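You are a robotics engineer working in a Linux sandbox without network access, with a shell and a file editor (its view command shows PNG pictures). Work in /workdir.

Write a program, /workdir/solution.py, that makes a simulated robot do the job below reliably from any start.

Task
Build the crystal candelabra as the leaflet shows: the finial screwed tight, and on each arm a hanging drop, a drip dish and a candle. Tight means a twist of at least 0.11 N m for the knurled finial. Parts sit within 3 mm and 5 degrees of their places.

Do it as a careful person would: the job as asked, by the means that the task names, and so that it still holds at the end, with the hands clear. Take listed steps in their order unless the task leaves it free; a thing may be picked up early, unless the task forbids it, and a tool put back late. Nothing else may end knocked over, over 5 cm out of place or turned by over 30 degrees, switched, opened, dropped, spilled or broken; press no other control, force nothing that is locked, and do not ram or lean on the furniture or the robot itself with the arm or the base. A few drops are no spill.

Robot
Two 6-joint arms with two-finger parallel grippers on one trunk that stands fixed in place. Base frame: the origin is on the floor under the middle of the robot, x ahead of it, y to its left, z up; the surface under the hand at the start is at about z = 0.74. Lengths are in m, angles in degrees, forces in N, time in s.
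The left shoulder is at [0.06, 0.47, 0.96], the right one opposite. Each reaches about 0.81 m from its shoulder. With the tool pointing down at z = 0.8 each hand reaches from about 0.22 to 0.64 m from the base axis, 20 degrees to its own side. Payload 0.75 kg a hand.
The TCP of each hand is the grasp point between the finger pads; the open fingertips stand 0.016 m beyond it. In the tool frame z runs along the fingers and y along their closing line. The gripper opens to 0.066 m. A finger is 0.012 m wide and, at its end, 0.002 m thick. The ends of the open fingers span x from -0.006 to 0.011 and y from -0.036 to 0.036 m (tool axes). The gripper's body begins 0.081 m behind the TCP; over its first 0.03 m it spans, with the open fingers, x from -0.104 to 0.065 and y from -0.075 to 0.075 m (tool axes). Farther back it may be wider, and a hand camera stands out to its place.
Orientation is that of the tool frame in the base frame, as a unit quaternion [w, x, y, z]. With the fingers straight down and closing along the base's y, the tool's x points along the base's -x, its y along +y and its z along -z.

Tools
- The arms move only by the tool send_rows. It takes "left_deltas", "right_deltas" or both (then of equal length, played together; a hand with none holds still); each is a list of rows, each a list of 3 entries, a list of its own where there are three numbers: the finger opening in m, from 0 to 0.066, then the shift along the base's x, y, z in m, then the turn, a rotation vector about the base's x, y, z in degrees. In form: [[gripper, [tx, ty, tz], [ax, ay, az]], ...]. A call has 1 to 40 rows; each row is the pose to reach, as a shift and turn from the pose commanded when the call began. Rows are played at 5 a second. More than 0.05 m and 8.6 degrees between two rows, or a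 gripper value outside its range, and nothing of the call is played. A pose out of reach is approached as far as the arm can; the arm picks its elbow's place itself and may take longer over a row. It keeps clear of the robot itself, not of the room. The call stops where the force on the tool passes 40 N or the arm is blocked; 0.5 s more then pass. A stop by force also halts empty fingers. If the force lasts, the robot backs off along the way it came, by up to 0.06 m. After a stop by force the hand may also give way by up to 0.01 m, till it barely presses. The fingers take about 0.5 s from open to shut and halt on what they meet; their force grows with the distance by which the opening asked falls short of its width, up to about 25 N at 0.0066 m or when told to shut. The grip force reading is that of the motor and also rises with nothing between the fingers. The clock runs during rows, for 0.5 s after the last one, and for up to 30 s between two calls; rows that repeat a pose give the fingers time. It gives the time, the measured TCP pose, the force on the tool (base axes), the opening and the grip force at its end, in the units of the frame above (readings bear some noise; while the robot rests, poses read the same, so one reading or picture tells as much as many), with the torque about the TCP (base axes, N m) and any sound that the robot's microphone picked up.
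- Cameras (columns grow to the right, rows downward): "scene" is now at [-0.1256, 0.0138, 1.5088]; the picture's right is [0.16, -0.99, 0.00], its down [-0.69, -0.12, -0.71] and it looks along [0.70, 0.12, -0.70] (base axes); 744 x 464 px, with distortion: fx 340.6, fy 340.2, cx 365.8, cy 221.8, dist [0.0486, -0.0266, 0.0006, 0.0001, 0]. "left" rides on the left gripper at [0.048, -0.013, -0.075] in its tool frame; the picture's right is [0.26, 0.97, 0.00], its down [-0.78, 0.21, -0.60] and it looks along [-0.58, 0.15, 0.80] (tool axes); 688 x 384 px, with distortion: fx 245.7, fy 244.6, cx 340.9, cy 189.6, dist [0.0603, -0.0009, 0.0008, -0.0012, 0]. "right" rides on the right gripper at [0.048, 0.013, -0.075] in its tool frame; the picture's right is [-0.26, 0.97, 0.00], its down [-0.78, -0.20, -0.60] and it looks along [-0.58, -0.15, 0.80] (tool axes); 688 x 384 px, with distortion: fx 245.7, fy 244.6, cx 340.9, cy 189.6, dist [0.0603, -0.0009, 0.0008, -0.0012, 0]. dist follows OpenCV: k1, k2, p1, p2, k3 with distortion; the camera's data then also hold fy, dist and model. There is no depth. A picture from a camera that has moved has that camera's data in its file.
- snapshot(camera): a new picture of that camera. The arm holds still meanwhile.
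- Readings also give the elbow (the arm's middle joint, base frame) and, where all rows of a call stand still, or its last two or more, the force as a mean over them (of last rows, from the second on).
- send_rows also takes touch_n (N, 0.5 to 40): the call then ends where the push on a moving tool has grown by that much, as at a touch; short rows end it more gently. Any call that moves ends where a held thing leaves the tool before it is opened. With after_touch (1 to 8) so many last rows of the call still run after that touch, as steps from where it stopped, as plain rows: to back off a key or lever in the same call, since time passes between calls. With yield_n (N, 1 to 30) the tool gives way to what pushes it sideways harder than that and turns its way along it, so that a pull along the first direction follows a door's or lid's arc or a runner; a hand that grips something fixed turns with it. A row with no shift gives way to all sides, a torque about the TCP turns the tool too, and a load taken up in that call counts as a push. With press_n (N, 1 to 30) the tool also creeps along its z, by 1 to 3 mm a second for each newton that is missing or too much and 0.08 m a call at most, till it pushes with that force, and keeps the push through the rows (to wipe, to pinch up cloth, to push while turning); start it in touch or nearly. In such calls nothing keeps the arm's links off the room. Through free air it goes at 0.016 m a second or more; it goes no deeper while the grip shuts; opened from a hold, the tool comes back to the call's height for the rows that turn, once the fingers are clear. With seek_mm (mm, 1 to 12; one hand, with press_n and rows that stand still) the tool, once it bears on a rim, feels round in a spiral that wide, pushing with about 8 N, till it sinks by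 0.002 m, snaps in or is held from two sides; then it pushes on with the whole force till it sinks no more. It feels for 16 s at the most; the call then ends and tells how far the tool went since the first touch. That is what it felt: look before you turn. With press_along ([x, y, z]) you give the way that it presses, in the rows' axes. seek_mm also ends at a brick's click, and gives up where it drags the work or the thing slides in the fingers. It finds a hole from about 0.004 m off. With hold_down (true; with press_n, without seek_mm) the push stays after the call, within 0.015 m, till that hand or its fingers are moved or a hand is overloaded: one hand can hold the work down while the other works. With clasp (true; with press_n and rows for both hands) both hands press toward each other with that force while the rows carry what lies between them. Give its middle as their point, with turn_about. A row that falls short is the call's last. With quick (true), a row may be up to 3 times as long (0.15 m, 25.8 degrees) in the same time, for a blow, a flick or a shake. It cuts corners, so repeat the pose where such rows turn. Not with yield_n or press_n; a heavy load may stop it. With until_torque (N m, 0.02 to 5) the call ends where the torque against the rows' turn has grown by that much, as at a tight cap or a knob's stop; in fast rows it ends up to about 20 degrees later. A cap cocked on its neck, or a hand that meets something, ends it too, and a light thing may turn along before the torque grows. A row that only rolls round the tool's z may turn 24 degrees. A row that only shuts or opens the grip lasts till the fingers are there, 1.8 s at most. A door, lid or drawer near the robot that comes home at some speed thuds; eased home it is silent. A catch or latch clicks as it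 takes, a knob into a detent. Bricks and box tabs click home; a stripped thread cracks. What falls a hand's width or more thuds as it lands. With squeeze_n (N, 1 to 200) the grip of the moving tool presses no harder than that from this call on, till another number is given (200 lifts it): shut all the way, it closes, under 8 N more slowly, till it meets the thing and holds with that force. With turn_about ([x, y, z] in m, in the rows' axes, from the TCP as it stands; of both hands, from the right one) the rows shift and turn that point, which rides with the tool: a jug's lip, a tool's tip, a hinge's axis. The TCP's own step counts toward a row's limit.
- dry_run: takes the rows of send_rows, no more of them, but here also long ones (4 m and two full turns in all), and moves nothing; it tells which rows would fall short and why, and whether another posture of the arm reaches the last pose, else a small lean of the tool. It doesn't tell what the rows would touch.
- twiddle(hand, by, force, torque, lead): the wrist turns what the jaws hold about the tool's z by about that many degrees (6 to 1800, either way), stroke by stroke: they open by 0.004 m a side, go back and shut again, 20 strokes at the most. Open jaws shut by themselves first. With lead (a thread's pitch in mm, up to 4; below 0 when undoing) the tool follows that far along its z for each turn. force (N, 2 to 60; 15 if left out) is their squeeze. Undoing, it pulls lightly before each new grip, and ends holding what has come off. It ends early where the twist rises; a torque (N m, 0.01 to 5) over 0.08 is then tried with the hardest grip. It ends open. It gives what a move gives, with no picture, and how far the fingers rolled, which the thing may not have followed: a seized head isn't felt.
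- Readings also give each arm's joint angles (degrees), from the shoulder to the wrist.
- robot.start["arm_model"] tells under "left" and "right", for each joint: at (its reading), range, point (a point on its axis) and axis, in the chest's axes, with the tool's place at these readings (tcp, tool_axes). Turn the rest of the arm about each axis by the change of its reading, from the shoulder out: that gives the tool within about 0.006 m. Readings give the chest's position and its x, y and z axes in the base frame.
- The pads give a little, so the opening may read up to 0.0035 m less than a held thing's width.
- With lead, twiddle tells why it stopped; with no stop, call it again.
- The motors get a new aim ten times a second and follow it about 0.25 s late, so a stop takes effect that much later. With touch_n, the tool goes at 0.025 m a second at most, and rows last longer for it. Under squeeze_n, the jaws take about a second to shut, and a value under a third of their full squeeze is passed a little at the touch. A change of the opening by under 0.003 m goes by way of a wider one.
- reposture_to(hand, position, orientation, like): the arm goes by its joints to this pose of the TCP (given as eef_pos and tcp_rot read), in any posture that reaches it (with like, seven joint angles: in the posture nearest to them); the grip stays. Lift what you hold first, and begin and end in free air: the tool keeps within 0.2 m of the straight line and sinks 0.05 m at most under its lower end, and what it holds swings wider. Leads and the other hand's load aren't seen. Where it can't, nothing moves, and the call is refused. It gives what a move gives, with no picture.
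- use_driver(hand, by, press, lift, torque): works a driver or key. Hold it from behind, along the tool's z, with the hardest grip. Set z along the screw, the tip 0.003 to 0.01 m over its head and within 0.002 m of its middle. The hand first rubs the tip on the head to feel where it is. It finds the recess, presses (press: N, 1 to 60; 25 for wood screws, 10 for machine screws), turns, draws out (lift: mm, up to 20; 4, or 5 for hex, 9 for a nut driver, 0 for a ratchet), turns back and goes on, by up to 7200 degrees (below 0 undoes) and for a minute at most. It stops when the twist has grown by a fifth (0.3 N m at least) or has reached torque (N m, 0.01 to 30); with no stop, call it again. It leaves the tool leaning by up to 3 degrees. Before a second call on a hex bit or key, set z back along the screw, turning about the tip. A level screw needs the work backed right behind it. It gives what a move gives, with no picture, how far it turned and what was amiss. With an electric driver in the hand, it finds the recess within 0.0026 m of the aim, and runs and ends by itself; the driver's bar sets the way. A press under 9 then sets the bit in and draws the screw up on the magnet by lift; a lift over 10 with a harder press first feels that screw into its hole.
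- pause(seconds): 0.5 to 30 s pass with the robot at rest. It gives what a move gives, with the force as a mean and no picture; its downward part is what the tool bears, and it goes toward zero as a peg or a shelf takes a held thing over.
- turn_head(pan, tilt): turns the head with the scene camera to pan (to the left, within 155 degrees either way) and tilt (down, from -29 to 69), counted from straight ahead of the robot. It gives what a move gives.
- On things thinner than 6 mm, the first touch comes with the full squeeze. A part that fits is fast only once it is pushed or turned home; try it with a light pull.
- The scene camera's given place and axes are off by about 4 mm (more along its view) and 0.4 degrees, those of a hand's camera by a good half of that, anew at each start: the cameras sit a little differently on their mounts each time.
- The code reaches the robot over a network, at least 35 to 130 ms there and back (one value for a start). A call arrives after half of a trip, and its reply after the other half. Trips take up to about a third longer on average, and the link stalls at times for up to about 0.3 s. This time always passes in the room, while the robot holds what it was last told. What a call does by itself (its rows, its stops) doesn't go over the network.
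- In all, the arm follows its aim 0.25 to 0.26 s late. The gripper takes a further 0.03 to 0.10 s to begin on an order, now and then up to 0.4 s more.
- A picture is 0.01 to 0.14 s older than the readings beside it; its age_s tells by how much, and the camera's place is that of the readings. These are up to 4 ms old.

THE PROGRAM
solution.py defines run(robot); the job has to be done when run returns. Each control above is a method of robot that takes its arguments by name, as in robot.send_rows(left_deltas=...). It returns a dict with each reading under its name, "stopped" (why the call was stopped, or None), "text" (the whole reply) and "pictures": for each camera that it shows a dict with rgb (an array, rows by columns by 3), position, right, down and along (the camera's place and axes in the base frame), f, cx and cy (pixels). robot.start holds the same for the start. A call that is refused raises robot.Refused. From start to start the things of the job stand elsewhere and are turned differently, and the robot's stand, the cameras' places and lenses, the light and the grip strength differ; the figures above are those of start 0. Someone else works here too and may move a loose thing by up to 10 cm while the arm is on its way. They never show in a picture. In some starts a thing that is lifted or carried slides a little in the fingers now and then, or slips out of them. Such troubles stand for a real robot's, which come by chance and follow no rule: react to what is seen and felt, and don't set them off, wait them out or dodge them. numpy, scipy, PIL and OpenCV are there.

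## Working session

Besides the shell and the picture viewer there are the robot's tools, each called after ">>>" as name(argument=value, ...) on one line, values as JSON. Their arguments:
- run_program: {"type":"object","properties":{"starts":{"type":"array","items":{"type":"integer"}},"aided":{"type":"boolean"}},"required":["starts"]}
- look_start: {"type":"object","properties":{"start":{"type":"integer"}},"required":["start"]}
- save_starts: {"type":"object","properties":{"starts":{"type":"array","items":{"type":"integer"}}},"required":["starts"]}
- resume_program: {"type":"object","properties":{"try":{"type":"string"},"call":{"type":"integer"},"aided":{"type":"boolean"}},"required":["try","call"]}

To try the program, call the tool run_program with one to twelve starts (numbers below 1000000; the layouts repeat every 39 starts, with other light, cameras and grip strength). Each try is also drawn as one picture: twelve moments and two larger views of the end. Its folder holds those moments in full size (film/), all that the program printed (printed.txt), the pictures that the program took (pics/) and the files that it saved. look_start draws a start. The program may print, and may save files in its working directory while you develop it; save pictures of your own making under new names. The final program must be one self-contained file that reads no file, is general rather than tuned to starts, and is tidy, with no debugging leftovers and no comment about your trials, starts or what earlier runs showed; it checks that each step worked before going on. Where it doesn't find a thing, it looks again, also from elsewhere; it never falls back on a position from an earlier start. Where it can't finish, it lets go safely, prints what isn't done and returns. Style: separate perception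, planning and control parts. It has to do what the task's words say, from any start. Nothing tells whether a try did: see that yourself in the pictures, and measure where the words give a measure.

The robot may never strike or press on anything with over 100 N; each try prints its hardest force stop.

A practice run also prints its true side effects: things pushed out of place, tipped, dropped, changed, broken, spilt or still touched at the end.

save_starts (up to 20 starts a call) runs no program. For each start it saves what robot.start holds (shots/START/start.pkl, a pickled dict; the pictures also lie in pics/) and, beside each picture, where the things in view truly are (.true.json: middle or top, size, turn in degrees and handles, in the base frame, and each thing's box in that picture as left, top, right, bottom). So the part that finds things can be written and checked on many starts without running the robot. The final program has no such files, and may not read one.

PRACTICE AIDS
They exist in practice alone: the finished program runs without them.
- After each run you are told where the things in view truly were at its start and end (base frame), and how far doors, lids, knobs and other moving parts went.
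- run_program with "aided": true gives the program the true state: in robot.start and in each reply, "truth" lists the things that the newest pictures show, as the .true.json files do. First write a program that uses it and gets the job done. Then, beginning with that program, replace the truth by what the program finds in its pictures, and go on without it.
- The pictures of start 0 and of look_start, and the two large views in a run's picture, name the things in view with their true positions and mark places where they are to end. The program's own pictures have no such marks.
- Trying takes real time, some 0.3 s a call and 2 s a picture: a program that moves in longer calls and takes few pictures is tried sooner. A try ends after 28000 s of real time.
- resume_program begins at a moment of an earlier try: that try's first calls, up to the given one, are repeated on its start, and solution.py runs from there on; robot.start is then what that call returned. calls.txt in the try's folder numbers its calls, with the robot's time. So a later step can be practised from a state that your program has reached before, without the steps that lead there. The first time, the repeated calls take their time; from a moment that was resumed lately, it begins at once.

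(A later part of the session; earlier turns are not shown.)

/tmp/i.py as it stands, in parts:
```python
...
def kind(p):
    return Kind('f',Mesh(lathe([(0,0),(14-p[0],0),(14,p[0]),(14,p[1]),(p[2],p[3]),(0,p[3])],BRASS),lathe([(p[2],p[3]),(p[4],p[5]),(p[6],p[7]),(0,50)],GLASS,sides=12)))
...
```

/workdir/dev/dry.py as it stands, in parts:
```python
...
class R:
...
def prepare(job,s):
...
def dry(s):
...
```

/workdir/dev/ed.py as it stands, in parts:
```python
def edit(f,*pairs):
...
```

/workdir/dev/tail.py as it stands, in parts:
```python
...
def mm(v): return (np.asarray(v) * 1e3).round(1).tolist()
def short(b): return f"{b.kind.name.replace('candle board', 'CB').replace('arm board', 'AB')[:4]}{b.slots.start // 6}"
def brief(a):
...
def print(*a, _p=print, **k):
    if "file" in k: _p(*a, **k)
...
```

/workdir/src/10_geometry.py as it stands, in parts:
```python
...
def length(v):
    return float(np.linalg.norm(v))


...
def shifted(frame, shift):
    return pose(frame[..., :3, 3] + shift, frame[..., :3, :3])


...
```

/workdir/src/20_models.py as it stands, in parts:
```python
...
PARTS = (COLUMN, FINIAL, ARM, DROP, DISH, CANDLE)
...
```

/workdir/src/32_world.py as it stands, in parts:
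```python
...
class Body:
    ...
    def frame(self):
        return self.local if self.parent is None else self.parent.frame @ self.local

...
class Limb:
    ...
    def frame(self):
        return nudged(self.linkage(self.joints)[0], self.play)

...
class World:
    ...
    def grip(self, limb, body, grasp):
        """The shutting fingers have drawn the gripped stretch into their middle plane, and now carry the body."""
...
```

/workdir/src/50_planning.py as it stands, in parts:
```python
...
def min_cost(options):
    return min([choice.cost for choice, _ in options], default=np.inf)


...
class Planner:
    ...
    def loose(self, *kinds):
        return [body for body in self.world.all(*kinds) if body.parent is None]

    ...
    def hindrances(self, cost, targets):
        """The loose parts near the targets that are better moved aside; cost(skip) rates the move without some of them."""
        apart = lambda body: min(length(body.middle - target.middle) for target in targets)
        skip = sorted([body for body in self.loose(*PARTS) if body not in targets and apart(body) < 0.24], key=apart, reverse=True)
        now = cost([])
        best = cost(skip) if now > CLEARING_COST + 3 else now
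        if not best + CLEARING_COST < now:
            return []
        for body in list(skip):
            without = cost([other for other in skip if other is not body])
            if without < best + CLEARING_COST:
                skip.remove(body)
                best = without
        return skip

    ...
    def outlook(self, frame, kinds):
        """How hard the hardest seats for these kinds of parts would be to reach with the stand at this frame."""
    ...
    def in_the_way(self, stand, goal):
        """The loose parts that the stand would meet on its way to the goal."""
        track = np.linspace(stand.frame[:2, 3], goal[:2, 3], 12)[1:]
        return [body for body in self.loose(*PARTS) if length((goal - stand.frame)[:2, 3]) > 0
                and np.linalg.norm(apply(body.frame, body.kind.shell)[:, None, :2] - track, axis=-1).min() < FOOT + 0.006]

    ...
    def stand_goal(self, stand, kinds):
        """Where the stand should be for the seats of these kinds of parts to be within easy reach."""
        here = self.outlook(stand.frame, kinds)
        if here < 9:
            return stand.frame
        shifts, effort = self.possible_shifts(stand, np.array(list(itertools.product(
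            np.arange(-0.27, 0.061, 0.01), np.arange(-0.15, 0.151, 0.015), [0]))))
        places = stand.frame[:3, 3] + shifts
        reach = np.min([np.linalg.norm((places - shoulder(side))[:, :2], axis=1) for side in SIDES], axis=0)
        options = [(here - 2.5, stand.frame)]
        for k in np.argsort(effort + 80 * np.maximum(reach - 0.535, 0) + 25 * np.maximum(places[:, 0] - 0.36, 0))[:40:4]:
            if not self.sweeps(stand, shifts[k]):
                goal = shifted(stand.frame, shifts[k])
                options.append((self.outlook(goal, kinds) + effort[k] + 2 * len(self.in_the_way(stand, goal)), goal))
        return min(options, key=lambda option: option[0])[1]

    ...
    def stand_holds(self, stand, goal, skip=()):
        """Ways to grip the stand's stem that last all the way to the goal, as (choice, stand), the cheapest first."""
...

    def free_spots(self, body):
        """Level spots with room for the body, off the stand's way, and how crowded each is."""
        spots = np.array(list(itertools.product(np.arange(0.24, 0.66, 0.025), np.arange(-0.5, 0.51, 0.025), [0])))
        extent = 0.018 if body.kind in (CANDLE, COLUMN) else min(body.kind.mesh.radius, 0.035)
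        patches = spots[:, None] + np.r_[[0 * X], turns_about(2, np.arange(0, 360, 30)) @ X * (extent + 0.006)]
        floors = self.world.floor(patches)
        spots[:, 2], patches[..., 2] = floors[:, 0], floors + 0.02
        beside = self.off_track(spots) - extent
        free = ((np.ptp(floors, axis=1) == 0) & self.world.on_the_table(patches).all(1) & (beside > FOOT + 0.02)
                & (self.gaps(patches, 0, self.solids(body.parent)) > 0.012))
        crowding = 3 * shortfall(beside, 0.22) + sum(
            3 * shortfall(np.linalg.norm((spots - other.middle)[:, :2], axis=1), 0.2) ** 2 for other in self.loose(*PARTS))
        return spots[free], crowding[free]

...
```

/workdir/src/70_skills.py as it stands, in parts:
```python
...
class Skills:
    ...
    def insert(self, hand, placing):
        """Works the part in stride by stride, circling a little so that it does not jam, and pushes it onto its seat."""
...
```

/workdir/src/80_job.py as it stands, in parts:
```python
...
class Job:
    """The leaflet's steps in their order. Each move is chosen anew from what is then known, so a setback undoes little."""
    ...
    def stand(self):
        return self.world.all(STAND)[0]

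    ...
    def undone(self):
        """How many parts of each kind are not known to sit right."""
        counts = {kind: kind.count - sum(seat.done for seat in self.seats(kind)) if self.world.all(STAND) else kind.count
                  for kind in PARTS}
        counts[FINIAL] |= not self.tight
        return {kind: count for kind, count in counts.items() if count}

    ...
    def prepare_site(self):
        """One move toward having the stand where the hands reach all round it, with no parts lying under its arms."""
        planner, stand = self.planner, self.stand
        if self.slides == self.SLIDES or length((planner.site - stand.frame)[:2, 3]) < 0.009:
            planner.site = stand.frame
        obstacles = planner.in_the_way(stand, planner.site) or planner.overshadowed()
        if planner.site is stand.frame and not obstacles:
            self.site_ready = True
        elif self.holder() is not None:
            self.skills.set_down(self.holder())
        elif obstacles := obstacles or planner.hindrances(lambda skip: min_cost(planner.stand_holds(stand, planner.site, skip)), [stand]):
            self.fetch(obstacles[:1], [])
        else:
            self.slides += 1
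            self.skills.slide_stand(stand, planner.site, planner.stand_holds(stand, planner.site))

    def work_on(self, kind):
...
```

```bash
cd /workdir; export OMP_NUM_THREADS=1 OPENBLAS_NUM_THREADS=1; cat > /tmp/s9.py <<'E'
import sys; sys.argv=['x']; sys.path.insert(0,'/workdir/dev')
exec(open('/workdir/dev/dry.py').read().split("if __name__")[0])
import builtins
REC=R()
for s in range(39):
    job=Job(None); prepare(job,s); P=job.planner; st=job.stand
    P.site=goal=P.stand_goal(st,job.undone())
    if goal is st.frame: builtins.print(s,'stay',mm(st.frame[:2,3]),flush=True); continue
    skip=P.loose(*PARTS)
    out=[]
    for share in (1,0.5):
        g=shifted(st.frame,share*(goal-st.frame)[:3,3])
        for sk in ((),skip):
            H=P.stand_holds(st,g,sk); out.append(brief(H[0][0])[:30] if H else 'none')
    builtins.print(s,mm(st.frame[:2,3]),mm(goal[:2,3]),out,flush=True)
E
timeout 560 python /tmp/s9.py
```

```text
0 [368.0, -24.0] [378.0, 66.0] ['<left c1.5 w27 h0.0 lean65 too', '<left c1.5 w27 h0.0 lean65 too', '<right c1.1 w31 h0.0 lean75 to', '<right c1.1 w31 h0.0 lean75 to']
1 stay [493.0, 160.0]
2 stay [366.0, 200.0]
3 stay [451.0, 193.0]
4 [486.0, 93.0] [376.0, 63.0] ['<left c4.3 w27 h0.0 lean65 too', '<left c3.4 w27 h0.0 lean70 too', '<left c2.4 w27 h0.0 lean65 too', '<left c2.4 w27 h0.0 lean65 too']
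5 stay [387.0, 91.0]
6 [502.0, 117.0] [392.0, 147.0] ['<left c3.2 w27 h0.0 lean60 too', '<left c2.5 w27 h0.0 lean65 too', '<left c1.1 w27 h0.0 lean65 too', '<left c1.1 w27 h0.0 lean65 too']
7 stay [385.0, 60.0]
8 [494.0, -9.0] [394.0, 96.0] ['<right c4.9 w27 h0.0 lean65 to', '<right c4.7 w31 h0.0 lean75 to', '<right c4.6 w27 h0.0 lean70 to', '<left c1.5 w27 h0.0 lean65 too']
9 [507.0, 104.0] [397.0, 134.0] ['none', '<left c2.4 w27 h0.0 lean60 too', '<left c1.2 w27 h0.0 lean65 too', '<left c1.2 w27 h0.0 lean65 too']
10 stay [390.0, 85.0]
11 [490.0, 38.0] [370.0, 68.0] ['<right c5.6 w27 h0.0 lean65 to', '<left c3.0 w27 h0.0 lean65 too', '<left c2.5 w27 h0.0 lean65 too', '<left c2.4 w27 h0.0 lean65 too']
12 stay [414.0, 74.0]
13 [395.0, 46.0] [365.0, 91.0] ['<left c3.0 w27 h0.0 lean65 too', '<left c1.1 w31 h0.0 lean75 too', '<left c1.2 w27 h0.0 lean65 too', '<left c1.0 w31 h0.0 lean75 too']
14 stay [433.0, 96.0]
15 stay [384.0, 122.0]
16 [579.0, 151.0] [419.0, 181.0] ['none', 'none', '<left c1.4 w27 h0.0 lean65 too', '<left c1.4 w31 h0.0 lean75 too']
17 [483.0, 116.0] [363.0, 56.0] ['<left c3.3 w27 h0.0 lean65 too', '<left c3.3 w27 h0.0 lean65 too', '<left c2.3 w27 h0.0 lean65 too', '<left c2.3 w27 h0.0 lean65 too']
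18 stay [414.0, -77.0]
19 stay [356.0, -30.0]
20 [460.0, -31.0] [360.0, 74.0] ['<right c4.7 w27 h0.0 lean65 to', '<right c3.8 w31 h0.0 lean75 to', '<left c1.6 w27 h0.0 lean65 too', '<left c1.6 w27 h0.0 lean65 too']
21 [394.0, 28.0] [404.0, 88.0] ['<left c2.3 w27 h0.0 lean65 too', '<left c1.5 w27 h0.0 lean65 too', '<right c1.6 w27 h0.0 lean65 to', '<left c1.4 w27 h0.0 lean65 too']
22 stay [370.0, 198.0]
23 [401.0, 51.0] [371.0, 96.0] ['<right c3.6 w31 h0.0 lean75 to', '<left c1.1 w31 h0.0 lean75 too', '<right c3.5 w31 h0.0 lean75 to', '<left c0.9 w31 h0.0 lean75 too']
24 [487.0, 24.0] [377.0, 99.0] ['<left c5.1 w27 h0.0 lean65 too', '<left c2.2 w27 h0.0 lean65 too', '<left c1.3 w27 h0.0 lean65 too', '<left c1.3 w27 h0.0 lean65 too']
25 [448.0, 62.0] [378.0, 92.0] ['<left c3.0 w27 h0.0 lean60 too', '<left c2.1 w31 h0.0 lean75 too', '<left c1.0 w27 h0.0 lean60 too', '<left c1.0 w27 h0.0 lean60 too']
26 [460.0, 22.0] [380.0, 67.0] ['<right c4.8 w31 h0.0 lean75 to', '<left c2.1 w27 h0.0 lean65 too', '<left c3.0 w27 h0.0 lean65 too', '<left c1.7 w27 h0.0 lean65 too']
27 [522.0, 157.0] [402.0, 82.0] ['<left c3.5 w27 h0.0 lean65 too', '<left c3.5 w27 h0.0 lean65 too', '<left c2.4 w27 h0.0 lean65 too', '<left c2.4 w27 h0.0 lean65 too']
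28 stay [394.0, 106.0]
29 [488.0, 23.0] [368.0, 143.0] ['<right c7.5 w27 h0.0 lean70 to', '<right c5.7 w31 h0.0 lean80 to', '<left c1.6 w27 h0.0 lean65 too', '<left c1.5 w27 h0.0 lean65 too']
30 [460.0, 66.0] [400.0, 111.0] ['<right c5.8 w31 h0.0 lean75 to', '<left c1.6 w31 h0.0 lean75 too', '<left c1.7 w27 h0.0 lean65 too', '<left c1.3 w27 h0.0 lean65 too']
31 stay [393.0, 220.0]
32 stay [457.0, 130.0]
33 [427.0, 40.0] [357.0, 100.0] ['<right c4.4 w27 h0.0 lean70 to', '<left c1.7 w27 h0.0 lean65 too', '<right c4.2 w31 h0.0 lean75 to', '<left c1.3 w27 h0.0 lean60 too']
34 stay [385.0, 62.0]
35 [493.0, 72.0] [373.0, 132.0] ['none', '<left c2.5 w27 h0.0 lean65 too', '<left c1.5 w27 h0.0 lean65 too', '<left c1.5 w27 h0.0 lean65 too']
36 [431.0, 63.0] [371.0, 108.0] ['<right c4.8 w31 h0.0 lean75 to', '<left c1.6 w27 h0.0 lean65 too', '<left c2.8 w27 h0.0 lean65 too', '<left c1.3 w27 h0.0 lean65 too']
37 stay [346.0, 52.0]
38 [388.0, -33.0] [358.0, 87.0] ['<right c3.2 w27 h0.0 lean65 to', '<left c1.5 w27 h0.0 lean65 too', '<right c2.5 w27 h0.0 lean65 to', '<left c1.3 w31 h0.0 lean80 too']
```

```bash
cd /workdir; export OMP_NUM_THREADS=1 OPENBLAS_NUM_THREADS=1; cat > /tmp/s9.py <<'E'
import sys; sys.argv=['x']; sys.path.insert(0,'/workdir/dev')
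exec(open('/workdir/dev/dry.py').read().split("if __name__")[0])
import builtins
REC=R()
for s in (9,16,35,29):
    job=Job(None); prepare(job,s); P=job.planner; st=job.stand
    P.site=goal=P.stand_goal(st,job.undone())
    builtins.print(s,mm(st.frame[:2,3]),mm(goal[:2,3]))
    t=time.process_time()
    for b in P.loose(*PARTS):
        builtins.print('  ',short(b),mm(b.middle),round(length(b.middle-st.middle),2),min_cost(P.stand_holds(st,goal,[o for o in P.loose(*PARTS) if o is not b])))
    builtins.print(time.process_time()-t)
E
timeout 560 python /tmp/s9.py
```

```text
9 [507.0, 104.0] [397.0, 134.0]
   arm8 [355.0, 326.0, 793.0] 0.28 inf
   drop9 [325.0, -166.0, 794.0] 0.33 2.4339344114499104
   dish10 [306.0, 34.0, 747.0] 0.24 2.4339344114499104
   cand11 [535.0, -166.0, 815.0] 0.27 2.4339344114499104
   arm12 [437.0, 330.0, 804.0] 0.24 4.025085104800586
   drop13 [326.0, -246.0, 794.0] 0.4 2.4339344114499104
   dish14 [567.0, -57.0, 747.0] 0.2 2.4339344114499104
   cand15 [535.0, -246.0, 815.0] 0.35 2.4339344114499104
   arm16 [570.0, 342.0, 770.0] 0.26 2.4339344114499104
   drop17 [326.0, -326.0, 794.0] 0.47 2.4339344114499104
   dish18 [448.0, -424.0, 747.0] 0.54 2.4339344114499104
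   cand19 [535.0, -326.0, 815.0] 0.43 2.4339344114499104
   colu20 [436.0, 544.0, 756.0] 0.46 2.4339344114499104
   fini21 [513.0, 538.0, 765.0] 0.44 2.4339344114499104
0.4009885889999998
16 [579.0, 151.0] [419.0, 181.0]
   arm8 [381.0, 383.0, 804.0] 0.31 inf
   drop9 [349.0, -29.0, 794.0] 0.3 inf
   dish10 [400.0, 211.0, 747.0] 0.22 inf
   cand11 [559.0, -22.0, 815.0] 0.18 inf
   arm12 [465.0, 393.0, 775.0] 0.28 inf
   drop13 [353.0, -109.0, 794.0] 0.35 inf
   dish14 [447.0, -332.0, 747.0] 0.51 inf
   cand15 [562.0, -102.0, 815.0] 0.26 inf
   arm16 [526.0, 454.0, 770.0] 0.32 inf
   drop17 [355.0, -189.0, 794.0] 0.41 inf
   dish18 [630.0, -175.0, 759.0] 0.34 inf
   cand19 [565.0, -182.0, 815.0] 0.34 inf
   colu20 [405.0, 658.0, 792.0] 0.54 inf
   fini21 [589.0, 555.0, 779.0] 0.41 inf
0.2690200279999999
35 [493.0, 72.0] [373.0, 132.0]
   arm8 [390.0, 420.0, 769.0] 0.37 2.469468127631103
   drop9 [316.0, -127.0, 794.0] 0.27 2.469468127631103
   dish10 [324.0, -6.0, 747.0] 0.22 2.469468127631103
   cand11 [526.0, -120.0, 815.0] 0.2 2.469468127631103
   arm12 [438.0, 396.0, 804.0] 0.33 2.469468127631103
   drop13 [319.0, -207.0, 794.0] 0.33 2.469468127631103
   dish14 [614.0, -318.0, 753.0] 0.42 2.469468127631103
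   cand15 [529.0, -200.0, 815.0] 0.28 2.469468127631103
   arm16 [538.0, 400.0, 804.0] 0.34 2.469468127631103
   drop17 [322.0, -287.0, 794.0] 0.4 2.469468127631103
   dish18 [386.0, -145.0, 761.0] 0.26 2.469468127631103
   cand19 [531.0, -280.0, 815.0] 0.36 2.469468127631103
   colu20 [472.0, 285.0, 792.0] 0.22 6.9802912001446025
   fini21 [465.0, 217.0, 765.0] 0.17 4.351443085546247
0.5156587770000005
29 [488.0, 23.0] [368.0, 143.0]
   arm8 [319.0, 371.0, 804.0] 0.39 5.710057217901993
   drop9 [339.0, -173.0, 794.0] 0.25 5.842553308835482
   dish10 [329.0, -12.0, 747.0] 0.2 5.922237267148994
   cand11 [550.0, -171.0, 815.0] 0.21 7.475308896523529
   arm12 [418.0, 358.0, 804.0] 0.35 5.710057217901993
   drop13 [341.0, -253.0, 794.0] 0.32 5.710057217901993
   dish14 [467.0, -180.0, 761.0] 0.23 5.922237267148994
   cand15 [550.0, -251.0, 815.0] 0.28 5.710057217901993
   arm16 [573.0, 331.0, 773.0] 0.33 5.710057217901993
   drop17 [341.0, -333.0, 794.0] 0.39 5.710057217901993
   dish18 [461.0, -382.0, 756.0] 0.42 5.710057217901993
   cand19 [551.0, -331.0, 815.0] 0.36 5.710057217901993
   colu20 [591.0, 474.0, 806.0] 0.47 5.710057217901993
   fini21 [345.0, 180.0, 765.0] 0.23 5.710057217901993
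0.2954515569999998
```

```bash
cd /workdir; export OMP_NUM_THREADS=1 OPENBLAS_NUM_THREADS=1
python - <<'E'
import sys; sys.path.insert(0,'dev')
from ed import edit
edit('src/50_planning.py',
('''                options.append((self.outlook(goal, kinds) + effort[k] + 2 * len(self.in_the_way(stand, goal)), goal))
''','''                hold = min(min_cost(self.stand_holds(stand, goal, self.loose(*PARTS))), 10)
                options.append((self.outlook(goal, kinds) + effort[k] + 2 * len(self.in_the_way(stand, goal)) + hold / 5, goal))
'''),
('''    def free_spots(self, body):
''','''    def stand_leg(self, stand, skip=()):
        """The stand's way to its site, or half of it if no grasp lasts well: the cost, the end, and the ways to grip."""
        way, legs = (self.site - stand.frame)[:3, 3], []
        for share in (1, 0.5) if length(way) > 0.06 else (1,):
            goal = shifted(stand.frame, share * way)
            holds = self.stand_holds(stand, goal, skip)
            legs.append((min_cost(holds) + 10 * (1 - share), goal, holds))
        return min(legs, key=lambda leg: leg[0])

    def free_spots(self, body):
'''),
('''        skip = sorted([body for body in self.loose(*PARTS) if body not in targets and apart(body) < 0.24], key=apart, reverse=True)
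''','''        skip = sorted([body for body in self.loose(*PARTS) if body not in targets and apart(body) < 0.23 + targets[0].kind.mesh.radius],
                      key=apart, reverse=True)
'''))
edit('src/80_job.py',
('''        elif obstacles := obstacles or planner.hindrances(lambda skip: min_cost(planner.stand_holds(stand, planner.site, skip)), [stand]):
''','''        elif obstacles := obstacles or planner.hindrances(lambda skip: planner.stand_leg(stand, skip)[0], [stand]):
'''),
('''planner.site, planner.stand_holds(stand, planner.site))
''','''*planner.stand_leg(stand)[1:])
'''))
E
grep -n "site" src/70_skills.py src/80_job.py
```

```text
src/70_skills.py:173:        self.room.floor, visited = TABLE + HEADROOM, []
src/70_skills.py:187:                spots = [spot for spot in search.unexplained() if sum(length(spot - old) < 0.05 for old in visited) < 2]
src/70_skills.py:189:                    visited.append(min(spots, key=lambda spot: sum(length(spot - old) < 0.05 for old in visited)))
src/70_skills.py:190:                    pictures += self.inspect(np.r_[visited[-1][:2], TABLE + 0.03], 0.24, 3, [])
src/70_skills.py:496:            stand.misses, self.planner.site = 1, None
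src/80_job.py:18:        self.site_ready = self.tight = self.checked = False
src/80_job.py:66:                self.planner.site, self.site_ready = None, False
src/80_job.py:72:        if self.planner.site is None:
src/80_job.py:73:            self.planner.site = self.planner.stand_goal(self.stand, self.undone())
src/80_job.py:76:        if not self.site_ready:
src/80_job.py:77:            self.prepare_site()
src/80_job.py:83:    def prepare_site(self):
src/80_job.py:86:        if self.slides == self.SLIDES or length((planner.site - stand.frame)[:2, 3]) < 0.009:
src/80_job.py:87:            planner.site = stand.frame
src/80_job.py:88:        obstacles = planner.in_the_way(stand, planner.site) or planner.overshadowed()
src/80_job.py:89:        if planner.site is stand.frame and not obstacles:
src/80_job.py:90:            self.site_ready = True
src/80_job.py:126:        site = self.planner.freeing_site(self.stand, bodies, self.undone()) if self.slides < self.SLIDES else None
src/80_job.py:127:        if site is not None:
src/80_job.py:128:            self.planner.site, self.site_ready = site, False
```

```bash
cd /workdir; export OMP_NUM_THREADS=1 OPENBLAS_NUM_THREADS=1
(python dev/dry.py 9 35 29 0 1 2 3 4 5 6 7 8 10 11 12 13 14 15 17 > /tmp/d1.txt 2>&1 & python dev/dry.py 16 18 19 20 21 22 23 24 25 26 27 28 30 31 32 33 34 36 37 38 > /tmp/d2.txt 2>&1; wait); cat /tmp/d1.txt /tmp/d2.txt | cut -c1-250
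```

```text
Still running in the background as job /tmp/bash_jobs.1000/81cb43807665 (pid 12861).
```

```bash
cd /workdir; cat src/00_head.py src/30_pictures.py; cat /tmp/d1.txt /tmp/d2.txt | cut -c1-200
```

```text
"""Builds the crystal candelabra with two arms, three cameras and 3-D models of the parts.

The file has four parts: shared geometry, perception, planning and control, and ends with the job itself.
Lengths are in metres and angles in degrees, except in the part drawings, which are in millimetres.
"""
import itertools
from collections import Counter
from contextlib import suppress
from dataclasses import dataclass, field, replace
from functools import cache, cached_property

import cv2
import numpy as np
from scipy import ndimage
from scipy.linalg import block_diag
from scipy.sparse.csgraph import dijkstra
from scipy.spatial.transform import Rotation

cv2.setNumThreads(1)


# ======================================================================================================================
# Perception: pictures and model edges
# ======================================================================================================================

CELL, PLAN_CORNER, PLAN_SHAPE = 0.003, np.array([0.12, -0.75]), (240, 540)  # the floor plan covers the arms' reach
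GLASS_WEIGHT = 0.3  # how far the edges of clear glass are trusted


def ramp(values, low, high):
    return np.clip((values - low) / (high - low), 0, 1).astype(np.float32)


def sample(image, places):
    places = np.asarray(places, np.float32)
    return cv2.remap(image, places[..., 0], places[..., 1], cv2.INTER_LINEAR, borderMode=cv2.BORDER_REPLICATE)


def given_frame(data):
    """The camera frame that comes with a picture."""
    u, _, v = np.linalg.svd(np.array([data["right"], data["down"], data["along"]], float).T)
    return pose(data["position"], u @ v)


class Picture:
    """An undistorted picture, its colour cues, and how the arms stood when it was taken."""

    def __init__(self, camera, data, postures):
        self.camera, self.postures = camera, postures
        self.focal, self.centre = np.array([data["f"], data["fy"]]), np.array([data["cx"], data["cy"]])
        self.size = np.array(data["rgb"].shape[1::-1])
        matrix = np.array([[data["f"], 0, data["cx"]], [0, data["fy"], data["cy"]], [0, 0, 1]])
        source = cv2.initUndistortRectifyMap(matrix, np.array(data["dist"], float), None, matrix,
                                             tuple(self.size.tolist()), cv2.CV_32FC2)[0]
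        self.rgb = cv2.remap(np.ascontiguousarray(data["rgb"]), source, None, cv2.INTER_CUBIC,
                             borderMode=cv2.BORDER_REPLICATE)
        self.valid = ((source > 3) & (source < self.size - 4)).all(-1)
        self.lab = cv2.cvtColor(self.rgb.astype(np.float32) / 255, cv2.COLOR_RGB2Lab) * np.float32([0.6, 1, 1])
        self.cues = self.colour_cues()
        self.slopes, self.testimony = {}, {}

    def colour_cues(self):
        """For some materials, how much each pixel looks like it, from 0 to 1."""
        smooth = cv2.GaussianBlur(self.rgb.astype(np.float32), (0, 0), 0.6)
        red, green, blue = np.moveaxis(np.log(smooth + 6), -1, 0)
        yellow = 2 * green - red - blue
        plain = self.valid & (np.abs(yellow - 0.07) < 0.12) & (smooth[..., 0] > 110) & (smooth[..., 0] < 250)
        yellow -= np.median(yellow[plain]) if plain.mean() > 0.02 else 0.07
        lit, clipped = ramp(smooth.max(-1), 45, 75), ramp(smooth[..., 0], 246, 254)
        brass = ramp(yellow - 0.07 * clipped, 0.07, 0.2) * lit
        streak = ramp(cv2.morphologyEx(smooth[..., 1], cv2.MORPH_TOPHAT, np.ones((11, 11))), 15, 45) * ramp(red - blue, 0.03, 0.1)
        shine = np.maximum(streak, ramp(smooth[..., 1], 236, 250)) * (0.4 + 0.5 * cv2.dilate(brass, np.ones((9, 9))))
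        pink = ramp(-yellow, 0.1, 0.25) * lit
        return {BRASS: np.maximum(brass, shine), PINK: pink, CREAM: 1 - np.maximum(brass, pink),
                SHADE: ramp(-smooth.max(-1), -130, -70)}

    @cached_property
    def warmth(self):
        """The log of red over blue: high on wood, low on wax and below zero on the boards."""
        smooth = cv2.GaussianBlur(self.rgb.astype(np.float32), (0, 0), 1.0)
        return np.log((smooth[..., 0] + 20) / (smooth[..., 2] + 20))

    def likely(self, material):
        """A cue to search by; wax is told from the wood around it."""
        if material != CREAM:
            return self.cues[material]
        wood = np.percentile(self.warmth[self.valid & (self.lab[..., 0] > 30)], 70)
        return ramp(wood - self.warmth, 0.06, 0.14) * ramp(self.warmth, -0.08, -0.01) * ramp(self.lab[..., 0], 30, 38)

    def project(self, points):
        return points[..., :2] / np.maximum(points[..., 2:], 1e-3) * self.focal + self.centre

    def rays(self, pixels):
        return np.insert((pixels - self.centre) / self.focal, 2, 1, axis=-1)

    def shows(self, pixels):
        inside = ((pixels > 0) & (pixels < self.size - 1)).all(-1)
        column, row = np.moveaxis(np.where(inside[..., None], pixels + 0.5, 0).astype(int), -1, 0)
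        return inside & self.valid[row, column]

    def slope_map(self, material):
        """Per pixel: the direction of any edge as a double angle, and the slope of the material's cue."""
        if material not in self.slopes:
            slope = lambda image, *way: cv2.Sobel(cv2.GaussianBlur(image, (0, 0), 1.0), -1, *way) / 8
            if material is None:
                gx, gy = slope(self.lab, 1, 0), slope(self.lab, 0, 1)
                xx, xy, yy = (gx * gx).sum(-1), (gx * gy).sum(-1), (gy * gy).sum(-1)
                layers = np.dstack([xx - yy, 2 * xy]) / (xx + yy + 2)[..., None]
            else:
                layers = 5 * np.dstack([slope(self.cues[material], 1, 0), slope(self.cues[material], 0, 1)])
            self.slopes[material] = cv2.GaussianBlur(layers * self.valid[..., None], (0, 0), 1.3)
        return self.slopes[material]


@dataclass
class Outline:
    """Points on the edges that a model shows to a camera."""
    points: np.ndarray  # in the model's frame
    pixels: np.ndarray
    normals: np.ndarray  # in the picture, pointing away from the nearer face
    rim: np.ndarray  # true on the silhouette, false on creases
    material: np.ndarray

    def __len__(self):
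        return len(self.points)

    def __getitem__(self, which):
        return Outline(*(values[which] for values in vars(self).values()))


class View:
    """A picture with its camera's frame and the things that stand in the way in it."""

    def __init__(self, picture, frame, solids=(), balls=np.zeros((0, 4))):
        self.picture, self.frame, self.to_camera = picture, frame, inverse(frame)
        self.screens = {key: self.facets(mesh, place) for key, mesh, place in solids if self.may_show(mesh, place)}
        self.balls = np.c_[apply(self.to_camera, balls[:, :3]), balls[:, 3]]

    def pixels(self, points):
        return self.picture.project(apply(self.to_camera, points))

    def from_above(self, image, height):
        """An image of this view, laid onto the cells of the floor plan at a height."""
        plane = self.to_camera[:3] @ np.c_[[CELL, 0, 0, 0], [0, CELL, 0, 0], [*PLAN_CORNER, height, 1]]
        matrix = (np.r_[np.c_[np.diag(self.picture.focal), self.picture.centre], [Z]] @ plane)[:, [1, 0, 2]]
        return cv2.warpPerspective(image, matrix, PLAN_SHAPE[::-1], flags=cv2.WARP_INVERSE_MAP | cv2.INTER_LINEAR)

    def may_show(self, mesh, place):
        middle = apply(self.to_camera @ place, mesh.middle)
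        spread = (self.picture.size / 2 + 10) / self.picture.focal
        return bool((np.abs(middle[:2]) - spread * middle[2] < mesh.radius * np.hypot(1, spread)).all())

    def facets(self, mesh, place):
        """The triangles that face the camera, as rows of (column, row, depth), and their materials."""
        local = self.to_camera @ place
        facing = mesh.normals @ inverse(local)[:3, 3] > mesh.offsets
        vertices = apply(local, mesh.vertices)
        facing &= (vertices[mesh.faces, 2] > 0.004).all(1)
        return np.c_[self.picture.project(vertices), vertices[:, 2]][mesh.faces[facing]], mesh.material[facing]

    def hidden(self, pixels, depths, own, key):
        """Which points lie behind the model's own triangles, other things or the robot."""
        facets = np.concatenate([own] + [screen[0] for other, screen in self.screens.items() if other is not key])
        low, high = facets[..., :2].min(1), facets[..., :2].max(1)
        near = (high > pixels.min(0)).all(1) & (low < pixels.max(0)).all(1) & (facets[..., 2].min(1) < depths.max())
        facets, low, high = facets[near], low[near], high[near]
        column, row = pixels.T[..., None]
        i, j = np.nonzero((column > low[:, 0]) & (column < high[:, 0]) & (row > low[:, 1]) & (row < high[:, 1]))
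        spokes = facets[j, :, :2] - pixels[i, None]
        shares = spokes[:, [1, 2, 0], 0] * spokes[:, [2, 0, 1], 1] - spokes[:, [1, 2, 0], 1] * spokes[:, [2, 0, 1], 0]
        shares /= shares.sum(1, keepdims=True) + 1e-12
        covered = np.zeros(len(pixels), bool)
        covered[i[(shares > 0).all(1) & ((shares / facets[j, :, 2]).sum(1) > 1 / (depths[i] - 0.0008))]] = True
        return covered | screened(np.zeros(3), self.picture.rays(pixels) * depths[:, None], self.balls)

    def outline(self, mesh, place, key=None, most=260):
        """Evenly spaced points on the model's visible edges."""
        local = self.to_camera @ place
        facing = mesh.normals @ inverse(local)[:3, 3] > mesh.offsets
        first, second = facing[mesh.beside].T
        vertices = apply(local, mesh.vertices)
        edges = np.flatnonzero(((first != second) | (first & mesh.sharp)) & (vertices[mesh.edges, 2] > 0.03).any(1))
        ends = vertices[mesh.edges[edges]]
        behind = np.maximum(0.03 - ends[..., 2:], 0) / np.maximum(np.abs(ends[:, ::-1, 2:] - ends[..., 2:]), 1e-9)
        ends = ends + behind * (ends[:, ::-1] - ends)
        runs = np.diff(self.picture.project(ends), axis=1)[:, 0]
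        marks = np.r_[0, np.cumsum(np.linalg.norm(runs, axis=1))]
        at = np.arange(1, marks[-1], np.clip(marks[-1] / most, 2, 8))
        k = np.searchsorted(marks, at) - 1
        share = (at - marks[k]) / (marks[k + 1] - marks[k])
        weights = np.c_[1 - share, share] / ends[k, :, 2]
        points = (ends[k] * weights[..., None]).sum(1) / weights.sum(1, keepdims=True)
        pixels, normals = self.picture.project(points), unit(runs[k])[:, ::-1] * [1, -1]
        faces = np.where(first[edges], *mesh.beside[edges].T)[k]
        inward = self.picture.project(0.98 * points + 0.02 * vertices[mesh.faces[faces]].mean(1)) - pixels
        normals *= np.where((inward * normals).sum(1) > 0, -1, 1)[:, None]
        line = Outline(apply(inverse(local), points), pixels, normals, (first != second)[edges][k], mesh.material[faces])
        shown = self.picture.shows(pixels)
        line, depths = line[shown], points[shown, 2]
        if not len(line):
            return line
        beside = line.pixels + 0.3 * line.normals * line.rim[:, None]
        return line[~self.hidden(beside, depths, self.facets(mesh, place)[0], key)]

    def flow(self, points, pivot):
        """How the pixels of points move with a small shift and a small turn about the pivot: (n, 2, 6)."""
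        seen = apply(self.to_camera, points)
        rows = self.frame[:3, :2].T - (seen[:, :2] / seen[:, 2:])[..., None] * self.frame[:3, 2]
        rows = rows * (self.picture.focal / seen[:, 2:])[..., None]
        return np.concatenate([rows, np.cross((points - pivot)[:, None], rows)], axis=-1)

    def edges_near(self, line, reach):
        """For each outline point: how far along its normal the likeliest edge lies, and how clear that edge is."""
        steps = np.arange(-reach - 2, reach + 2.01, 0.5)
        places = line.pixels[:, None] + line.normals[:, None] * steps[:, None]
        sideways = 1.2 * line.normals[:, None, ::-1] * [1, -1]
        colours = sum(sample(self.picture.lab, places + k * sideways) for k in (-1, 0, 1)) / 3
        contrast = np.linalg.norm(colours[:, 6:-2] - colours[:, 2:-6], axis=-1)
        merit = np.minimum(contrast, 16) / 16
        for material in set(line.material) & set(self.picture.cues):
            mine = line.material == material
            cue = sample(self.picture.cues[material], places[mine])
            inner, outer = np.maximum(cue[:, :-8], cue[:, 2:-6]), cue[:, 8:]
            merit[mine] *= 0.3 + 0.7 * inner + np.maximum(inner - outer, 0) * line.rim[mine, None]
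        steps = steps[4:-4]
        merit[:, 1:-1] *= (contrast[:, 1:-1] >= contrast[:, 2:]) & (contrast[:, 1:-1] > contrast[:, :-2])
        k = 1 + (merit * np.exp(-(steps / reach) ** 2))[:, 1:-1].argmax(1)
        rows = np.arange(len(line))
        before, peak, after = (contrast[rows, k + d] for d in (-1, 0, 1))
        offsets = steps[k] + np.clip(0.25 * (before - after) / np.minimum(before - 2 * peak + after, -1e-6), -0.5, 0.5)
        return offsets, ramp(peak, 2, 8) * ramp(merit[rows, k], 0.05, 0.45) * np.where(line.material == GLASS, GLASS_WEIGHT, 1)

    def likeness(self, line, pixels):
        """How well the outline matches the picture when its points lie at other pixels; one value for each set."""
        nx, ny = line.normals.T
        score = np.einsum("kni,ni->k", sample(self.picture.slope_map(None), pixels), np.c_[nx * nx - ny * ny, 2 * nx * ny])
        for material in set(line.material[line.rim]) & set(self.picture.cues):
            mine = line.rim & (line.material == material)
            score -= np.einsum("kni,ni->k", sample(self.picture.slope_map(material), pixels[:, mine]), line.normals[mine])
        return score


def best_sample(score, mean, root, rounds=6, count=500):
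    """Cross-entropy search for the best vector near mean; root scales unit noise, and far-off vectors cost a little."""
    random = np.random.default_rng(0)
    centre, spread = np.zeros(root.shape[1]), np.eye(root.shape[1]) * 1.3
    for _ in range(rounds):
        noise = centre + random.normal(size=(count, len(centre))) @ spread.T
        best = noise[np.argsort(0.004 * (noise ** 2).sum(1) - score(mean + noise @ root.T))[:count // 20]]
        centre, spread = best[:count // 60].mean(0), np.linalg.cholesky(0.8 * np.cov(best.T) + 0.12 * spread @ spread.T)
    return mean + root @ centre


@dataclass
class Fit:
    frame: np.ndarray
    step: np.ndarray  # the shift of the model's middle, and the turn about it, from the first guess
    information: np.ndarray
    pull: np.ndarray  # the information vector that belongs to it
    surprise: float  # the step's squared size in units of the spread
    points: int  # visible outline points
    support: float  # their share that lies on an edge in the picture
    colour: float  # their share that has the right colour on its inner side
    glass: float  # the share of the outline of clear glass, if it has one, that lies near an edge
    doubt: float  # how many pixels wide the search was

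    @property
    def sound(self):
        return (self.support > 0.45 and self.colour > 0.55 - 0.3 * ramp(self.support, 0.68, 0.85)
                and self.surprise < 30 and self.points * self.support > min(4 * self.doubt, 40))

    @property
    def amiss(self):
        """Whether the picture speaks against the thing being there."""
        agreement = self.support * max(self.colour, ramp(self.support, 0.65, 0.9))
        return self.points > 25 and agreement < 0.3 or self.points > 80 and self.support < 0.45

    @property
    def testimony(self):
        """1 if the picture clearly shows the thing there, -1 if it ought to and does not, and otherwise 0."""
        if self.sound and self.glass > 0.3:
            return 1
        return -int(self.points > 25 and (self.support < 0.65 or self.glass < 0.2))


def fit_model(kind, guess, spread, views, key=None):
    """Moves a model from the guess, within the spread (a 6 x 6 covariance), onto the edges in the views."""
    mesh, middle = kind.mesh, apply(guess, kind.mesh.middle)
    moved = lambda step: shifted(turned_about(guess, rotation(step[3:]), middle), step[:3])
    lines = [(view, view.outline(mesh, guess, key)) for view in views if view.may_show(mesh, guess)]
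    lines = [(view, line) for view, line in lines if len(line) >= 8]
    if not lines:
        return None
    flows = [view.flow(apply(guess, line.points), middle) for view, line in lines]
    doubt = max(np.sqrt(np.einsum("nai,ij,naj->n", flow, spread, flow).mean()) for flow in flows)
    step, prior = np.zeros(6), np.linalg.inv(spread)
    if doubt > 3:
        def score(steps):
            return sum(view.likeness(line, line.pixels + (steps @ flow.reshape(-1, 6).T).reshape(len(steps), -1, 2))
                       for (view, line), flow in zip(lines, flows)) / sum(len(line) for _, line in lines)
        step = best_sample(score, step, np.linalg.cholesky(spread))
    for turn, reach in enumerate((6, 4, 3, 2.5, 2, 2) if doubt > 1.5 else (3.5, 2.5, 2)):
        frame = moved(step)
        if turn in (0, 2) and doubt > 1.5:
            lines = [(view, view.outline(mesh, frame, key)) for view, _ in lines]
            lines = [(view, line) for view, line in lines if len(line)]
        information, slope, hits, colours, glints = np.zeros((6, 6)), np.zeros(6), [], [], []
        for view, line in lines:
            points = apply(frame, line.points)
            line.pixels = view.pixels(points)
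            coarse = np.clip(0.095 / np.median(apply(view.to_camera, points)[:, 2]), 1, 2)  # near edges show the model's faults
            offsets, clear = view.edges_near(line, reach * coarse)
            rows = np.einsum("na,nai->ni", line.normals, view.flow(points, middle + step[:3]))
            weights = clear / (1 + (offsets / (0.45 * reach * coarse)) ** 2) ** 2 * min(1.0, 150 / len(line)) / coarse ** 2
            information += rows.T @ (rows * weights[:, None])
            slope += rows.T @ (weights * offsets)
            hits.append(((np.abs(offsets) < 1.2 * coarse) & (clear > 0.25))[line.material != GLASS])
            glints += list((clear / GLASS_WEIGHT * (np.abs(offsets) < 2 * coarse))[line.material == GLASS])
            for material in set(line.material) & {BRASS, PINK, CREAM}:
                inner = (line.pixels - 1.5 * line.normals)[None, line.material == material]
                colours.append(sample(view.picture.cues[material], inner)[0] > 0.3)
        if kind.round:
            spinless = np.eye(6) - np.outer(*[np.r_[0, 0, 0, frame[:3, 2]]] * 2)
            information, slope = spinless @ information @ spinless, spinless @ slope
        pull = slope + information @ step
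        step = np.linalg.solve(information + prior, pull)
    hits = np.concatenate(hits or [[]])
    if len(hits) < 8:
        return None
    return Fit(moved(step), step, information, pull, step @ prior @ step, len(hits), hits.mean(),
               np.concatenate(colours).mean() if colours else 1.0, np.mean(glints) if len(glints) > 15 else 1.0, doubt)
9 Setback('the next step failed too often') missing [] calls 1247 rows 10043 pass 49 down 8 slide 1 nowit 0 noroute 0 tight 0 cpu350 ['the next step failed too']
35 ok missing [] calls 638 rows 5700 pass 4 down 0 slide 1 nowit 0 noroute 0 tight 0 cpu66 []
29 ok missing [] calls 688 rows 6003 pass 6 down 1 slide 1 nowit 0 noroute 0 tight 1 cpu58 []
0 ok missing [] calls 646 rows 5869 pass 4 down 0 slide 1 nowit 0 noroute 0 tight 0 cpu60 []
16 ok missing [] calls 676 rows 5938 pass 3 down 2 slide 1 nowit 0 noroute 0 tight 0 cpu104 []
18 ok missing [] calls 597 rows 5452 pass 2 down 0 slide 0 nowit 0 noroute 0 tight 1 cpu53 []
19 ok missing [] calls 569 rows 5291 pass 0 down 0 slide 0 nowit 0 noroute 0 tight 1 cpu46 []
20 ok missing [] calls 670 rows 5930 pass 4 down 1 slide 1 nowit 0 noroute 0 tight 1 cpu67 []
21 ok missing [] calls 625 rows 5587 pass 2 down 1 slide 1 nowit 0 noroute 0 tight 0 cpu69 []
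22 ok missing [] calls 653 rows 6050 pass 4 down 1 slide 0 nowit 0 noroute 0 tight 2 cpu93 []
23 ok missing [] calls 620 rows 5541 pass 3 down 0 slide 1 nowit 0 noroute 0 tight 0 cpu67 []
24 ok missing [] calls 624 rows 5473 pass 3 down 0 slide 1 nowit 0 noroute 0 tight 0 cpu61 []
```

```bash
cd /workdir; export OMP_NUM_THREADS=1 OPENBLAS_NUM_THREADS=1; timeout 300 python dev/dry.py 9 -v > /tmp/d9.txt 2>&1; grep -v "slide err\|  grip\|  look\|WATCH\|press err\|inspect\|  roll\|haul\|witness\|insert\|leave\|close_in" /tmp/d9.txt | cut -c1-200 | head -90
```

```text
[0] stand at [507.0, 104.0] goal [397.0, 134.0]
[0] > examine dish10 cpu7
[6] > take ['dish10']  cpu9
[14] > set_down left cpu9
[22] > slide_stand stan7   cpu11
[38] stand at [452.4, 118.9] goal [452.4, 118.9]
[38] > examine colu20 cpu15
[44] > take ['colu20']  cpu15
[52] > put left <left c1.1 w33 h0.0 lean60 tool60 at[0.456, 0.127, 0.923]> cpu17
[71]   seated? colu20 [0.0, 0.0, 0.0] lean 0.0 misses 0 True
[71] > examine fini21 cpu18
[79] > take ['fini21']  cpu19
[87] > put left <left c0.6 w28 h0.0 lean0 tool0 at[0.451, 0.122, 0.988]> cpu21
[103]   seated? fini21 [0.0, 0.0, 0.0] lean 0.0 misses 0 True
[103] > screw fini21 cpu22
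[178] > confirm fini21 cpu22
[182]   seated? fini21 [0.0, 0.0, 0.0] lean 0.0 misses 0 True
[182] > examine arm8 cpu22
[188] > examine arm12 cpu23
[195] > examine arm16 cpu23
[201] > take ['arm8', 'arm12', 'arm16']  cpu24
[209] > put left <left c0.2 w28 h0.0 lean30 tool30 at[0.381, 0.041, 0.914]> cpu34
[234]   seated? arm8 [0.0, 0.0, 0.0] lean 0.0 misses 0 True
[234] > take ['arm12', 'arm16']  cpu37
[244] > put left <left c0.5 w28 h0.0 lean30 tool30 at[0.413, 0.218, 0.91]> cpu44
[268]   seated? arm12 [0.0, -0.0, 0.0] lean 0.0 misses 0 True
[268] > take ['arm16']  cpu45
[277] > put left <left c1.4 w28 h0.0 lean75 tool75 at[0.558, 0.105, 0.904]> cpu47
[302]   seated? arm16 [0.0, -0.0, 0.0] lean 0.0 misses 0 True
[302] > take ['drop9', 'drop13', 'drop17']  cpu49
[312] > put right <right c0.8 w15 h0.0 lean15 tool17 at[0.352, 0.007, 0.891]> cpu51
[325] > hang right drop9 cpu51
[333]   seated? drop9 [0.0, 0.0, 0.0] lean 0.0 misses 0 True
[333] > take ['drop13', 'drop17']  cpu52
[342] > pass_on right <left c2.3 w18 h0.0 lean75 tool28 at[0.356, -0.088, 0.928]>  cpu53
[356] > put left <left c0.9 w18 h0.0 lean75 tool74 at[0.401, 0.257, 0.837]> cpu53
[369] > hang left drop13 cpu55
[377]   seated? drop13 [0.0, 0.0, 0.0] lean 0.0 misses 0 True
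[377] > take ['drop17']  cpu55
[386] > pass_on right <left c17.5 w18 h0.0 lean165 tool92 at[0.353, -0.177, 1.016]>  cpu71
[400] > pass_on left <right c16.4 w15 h0.0 lean15 tool90 at[0.372, 0.058, 1.018]>  cpu84
[415] > set_down right <rest c17.4 at[0.378, -0.311, 0.797]> cpu98
[423] > examine drop17 cpu99
[429] > take ['drop17']  cpu99
[437] > pass_on right <left c17.5 w18 h0.0 lean120 tool90 at[0.374, -0.184, 1.01]>  cpu108
[451] > pass_on left <right c16.3 w15 h0.0 lean60 tool90 at[0.359, -0.028, 1.043]>  cpu110
[465] > set_down right <rest c16.1 at[0.4, -0.233, 0.775]> cpu118
[473] > examine drop17 cpu118
[479] > take ['drop17']  cpu119
[487] > pass_on right <left c17.5 w18 h0.0 lean90 tool90 at[0.367, 0.011, 1.014]>  cpu125
[502] > pass_on left <right c16.3 w15 h0.0 lean90 tool90 at[0.336, -0.019, 1.02]>  cpu131
[517] > pass_on right <left c17.3 w18 h0.0 lean90 tool90 at[0.369, 0.012, 1.02]>  cpu138
[532] > pass_on left <right c16.3 w15 h0.0 lean90 tool90 at[0.336, 0.081, 1.02]>  cpu145
[547] > set_down right <rest c15.7 at[0.394, -0.082, 0.76]> cpu152
[555] > examine drop17 cpu153
[561] > take ['drop17']  cpu153
[569] > pass_on right <left c17.5 w18 h0.0 lean75 tool88 at[0.342, -0.0, 1.014]>  cpu161
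[584] > pass_on left <right c16.3 w15 h0.0 lean105 tool90 at[0.388, -0.001, 1.023]>  cpu163
[600] > pass_on right <left c17.4 w18 h0.0 lean75 tool90 at[0.355, 0.104, 1.009]>  cpu171
[614] > pass_on left <right c16.3 w15 h0.0 lean105 tool90 at[0.372, 0.099, 1.046]>  cpu176
[628] > pass_on right <left c17.3 w18 h0.0 lean75 tool90 at[0.355, 0.104, 1.009]>  cpu184
[642] > pass_on left <right c16.2 w15 h0.0 lean105 tool90 at[0.372, 0.099, 1.046]>  cpu191
```

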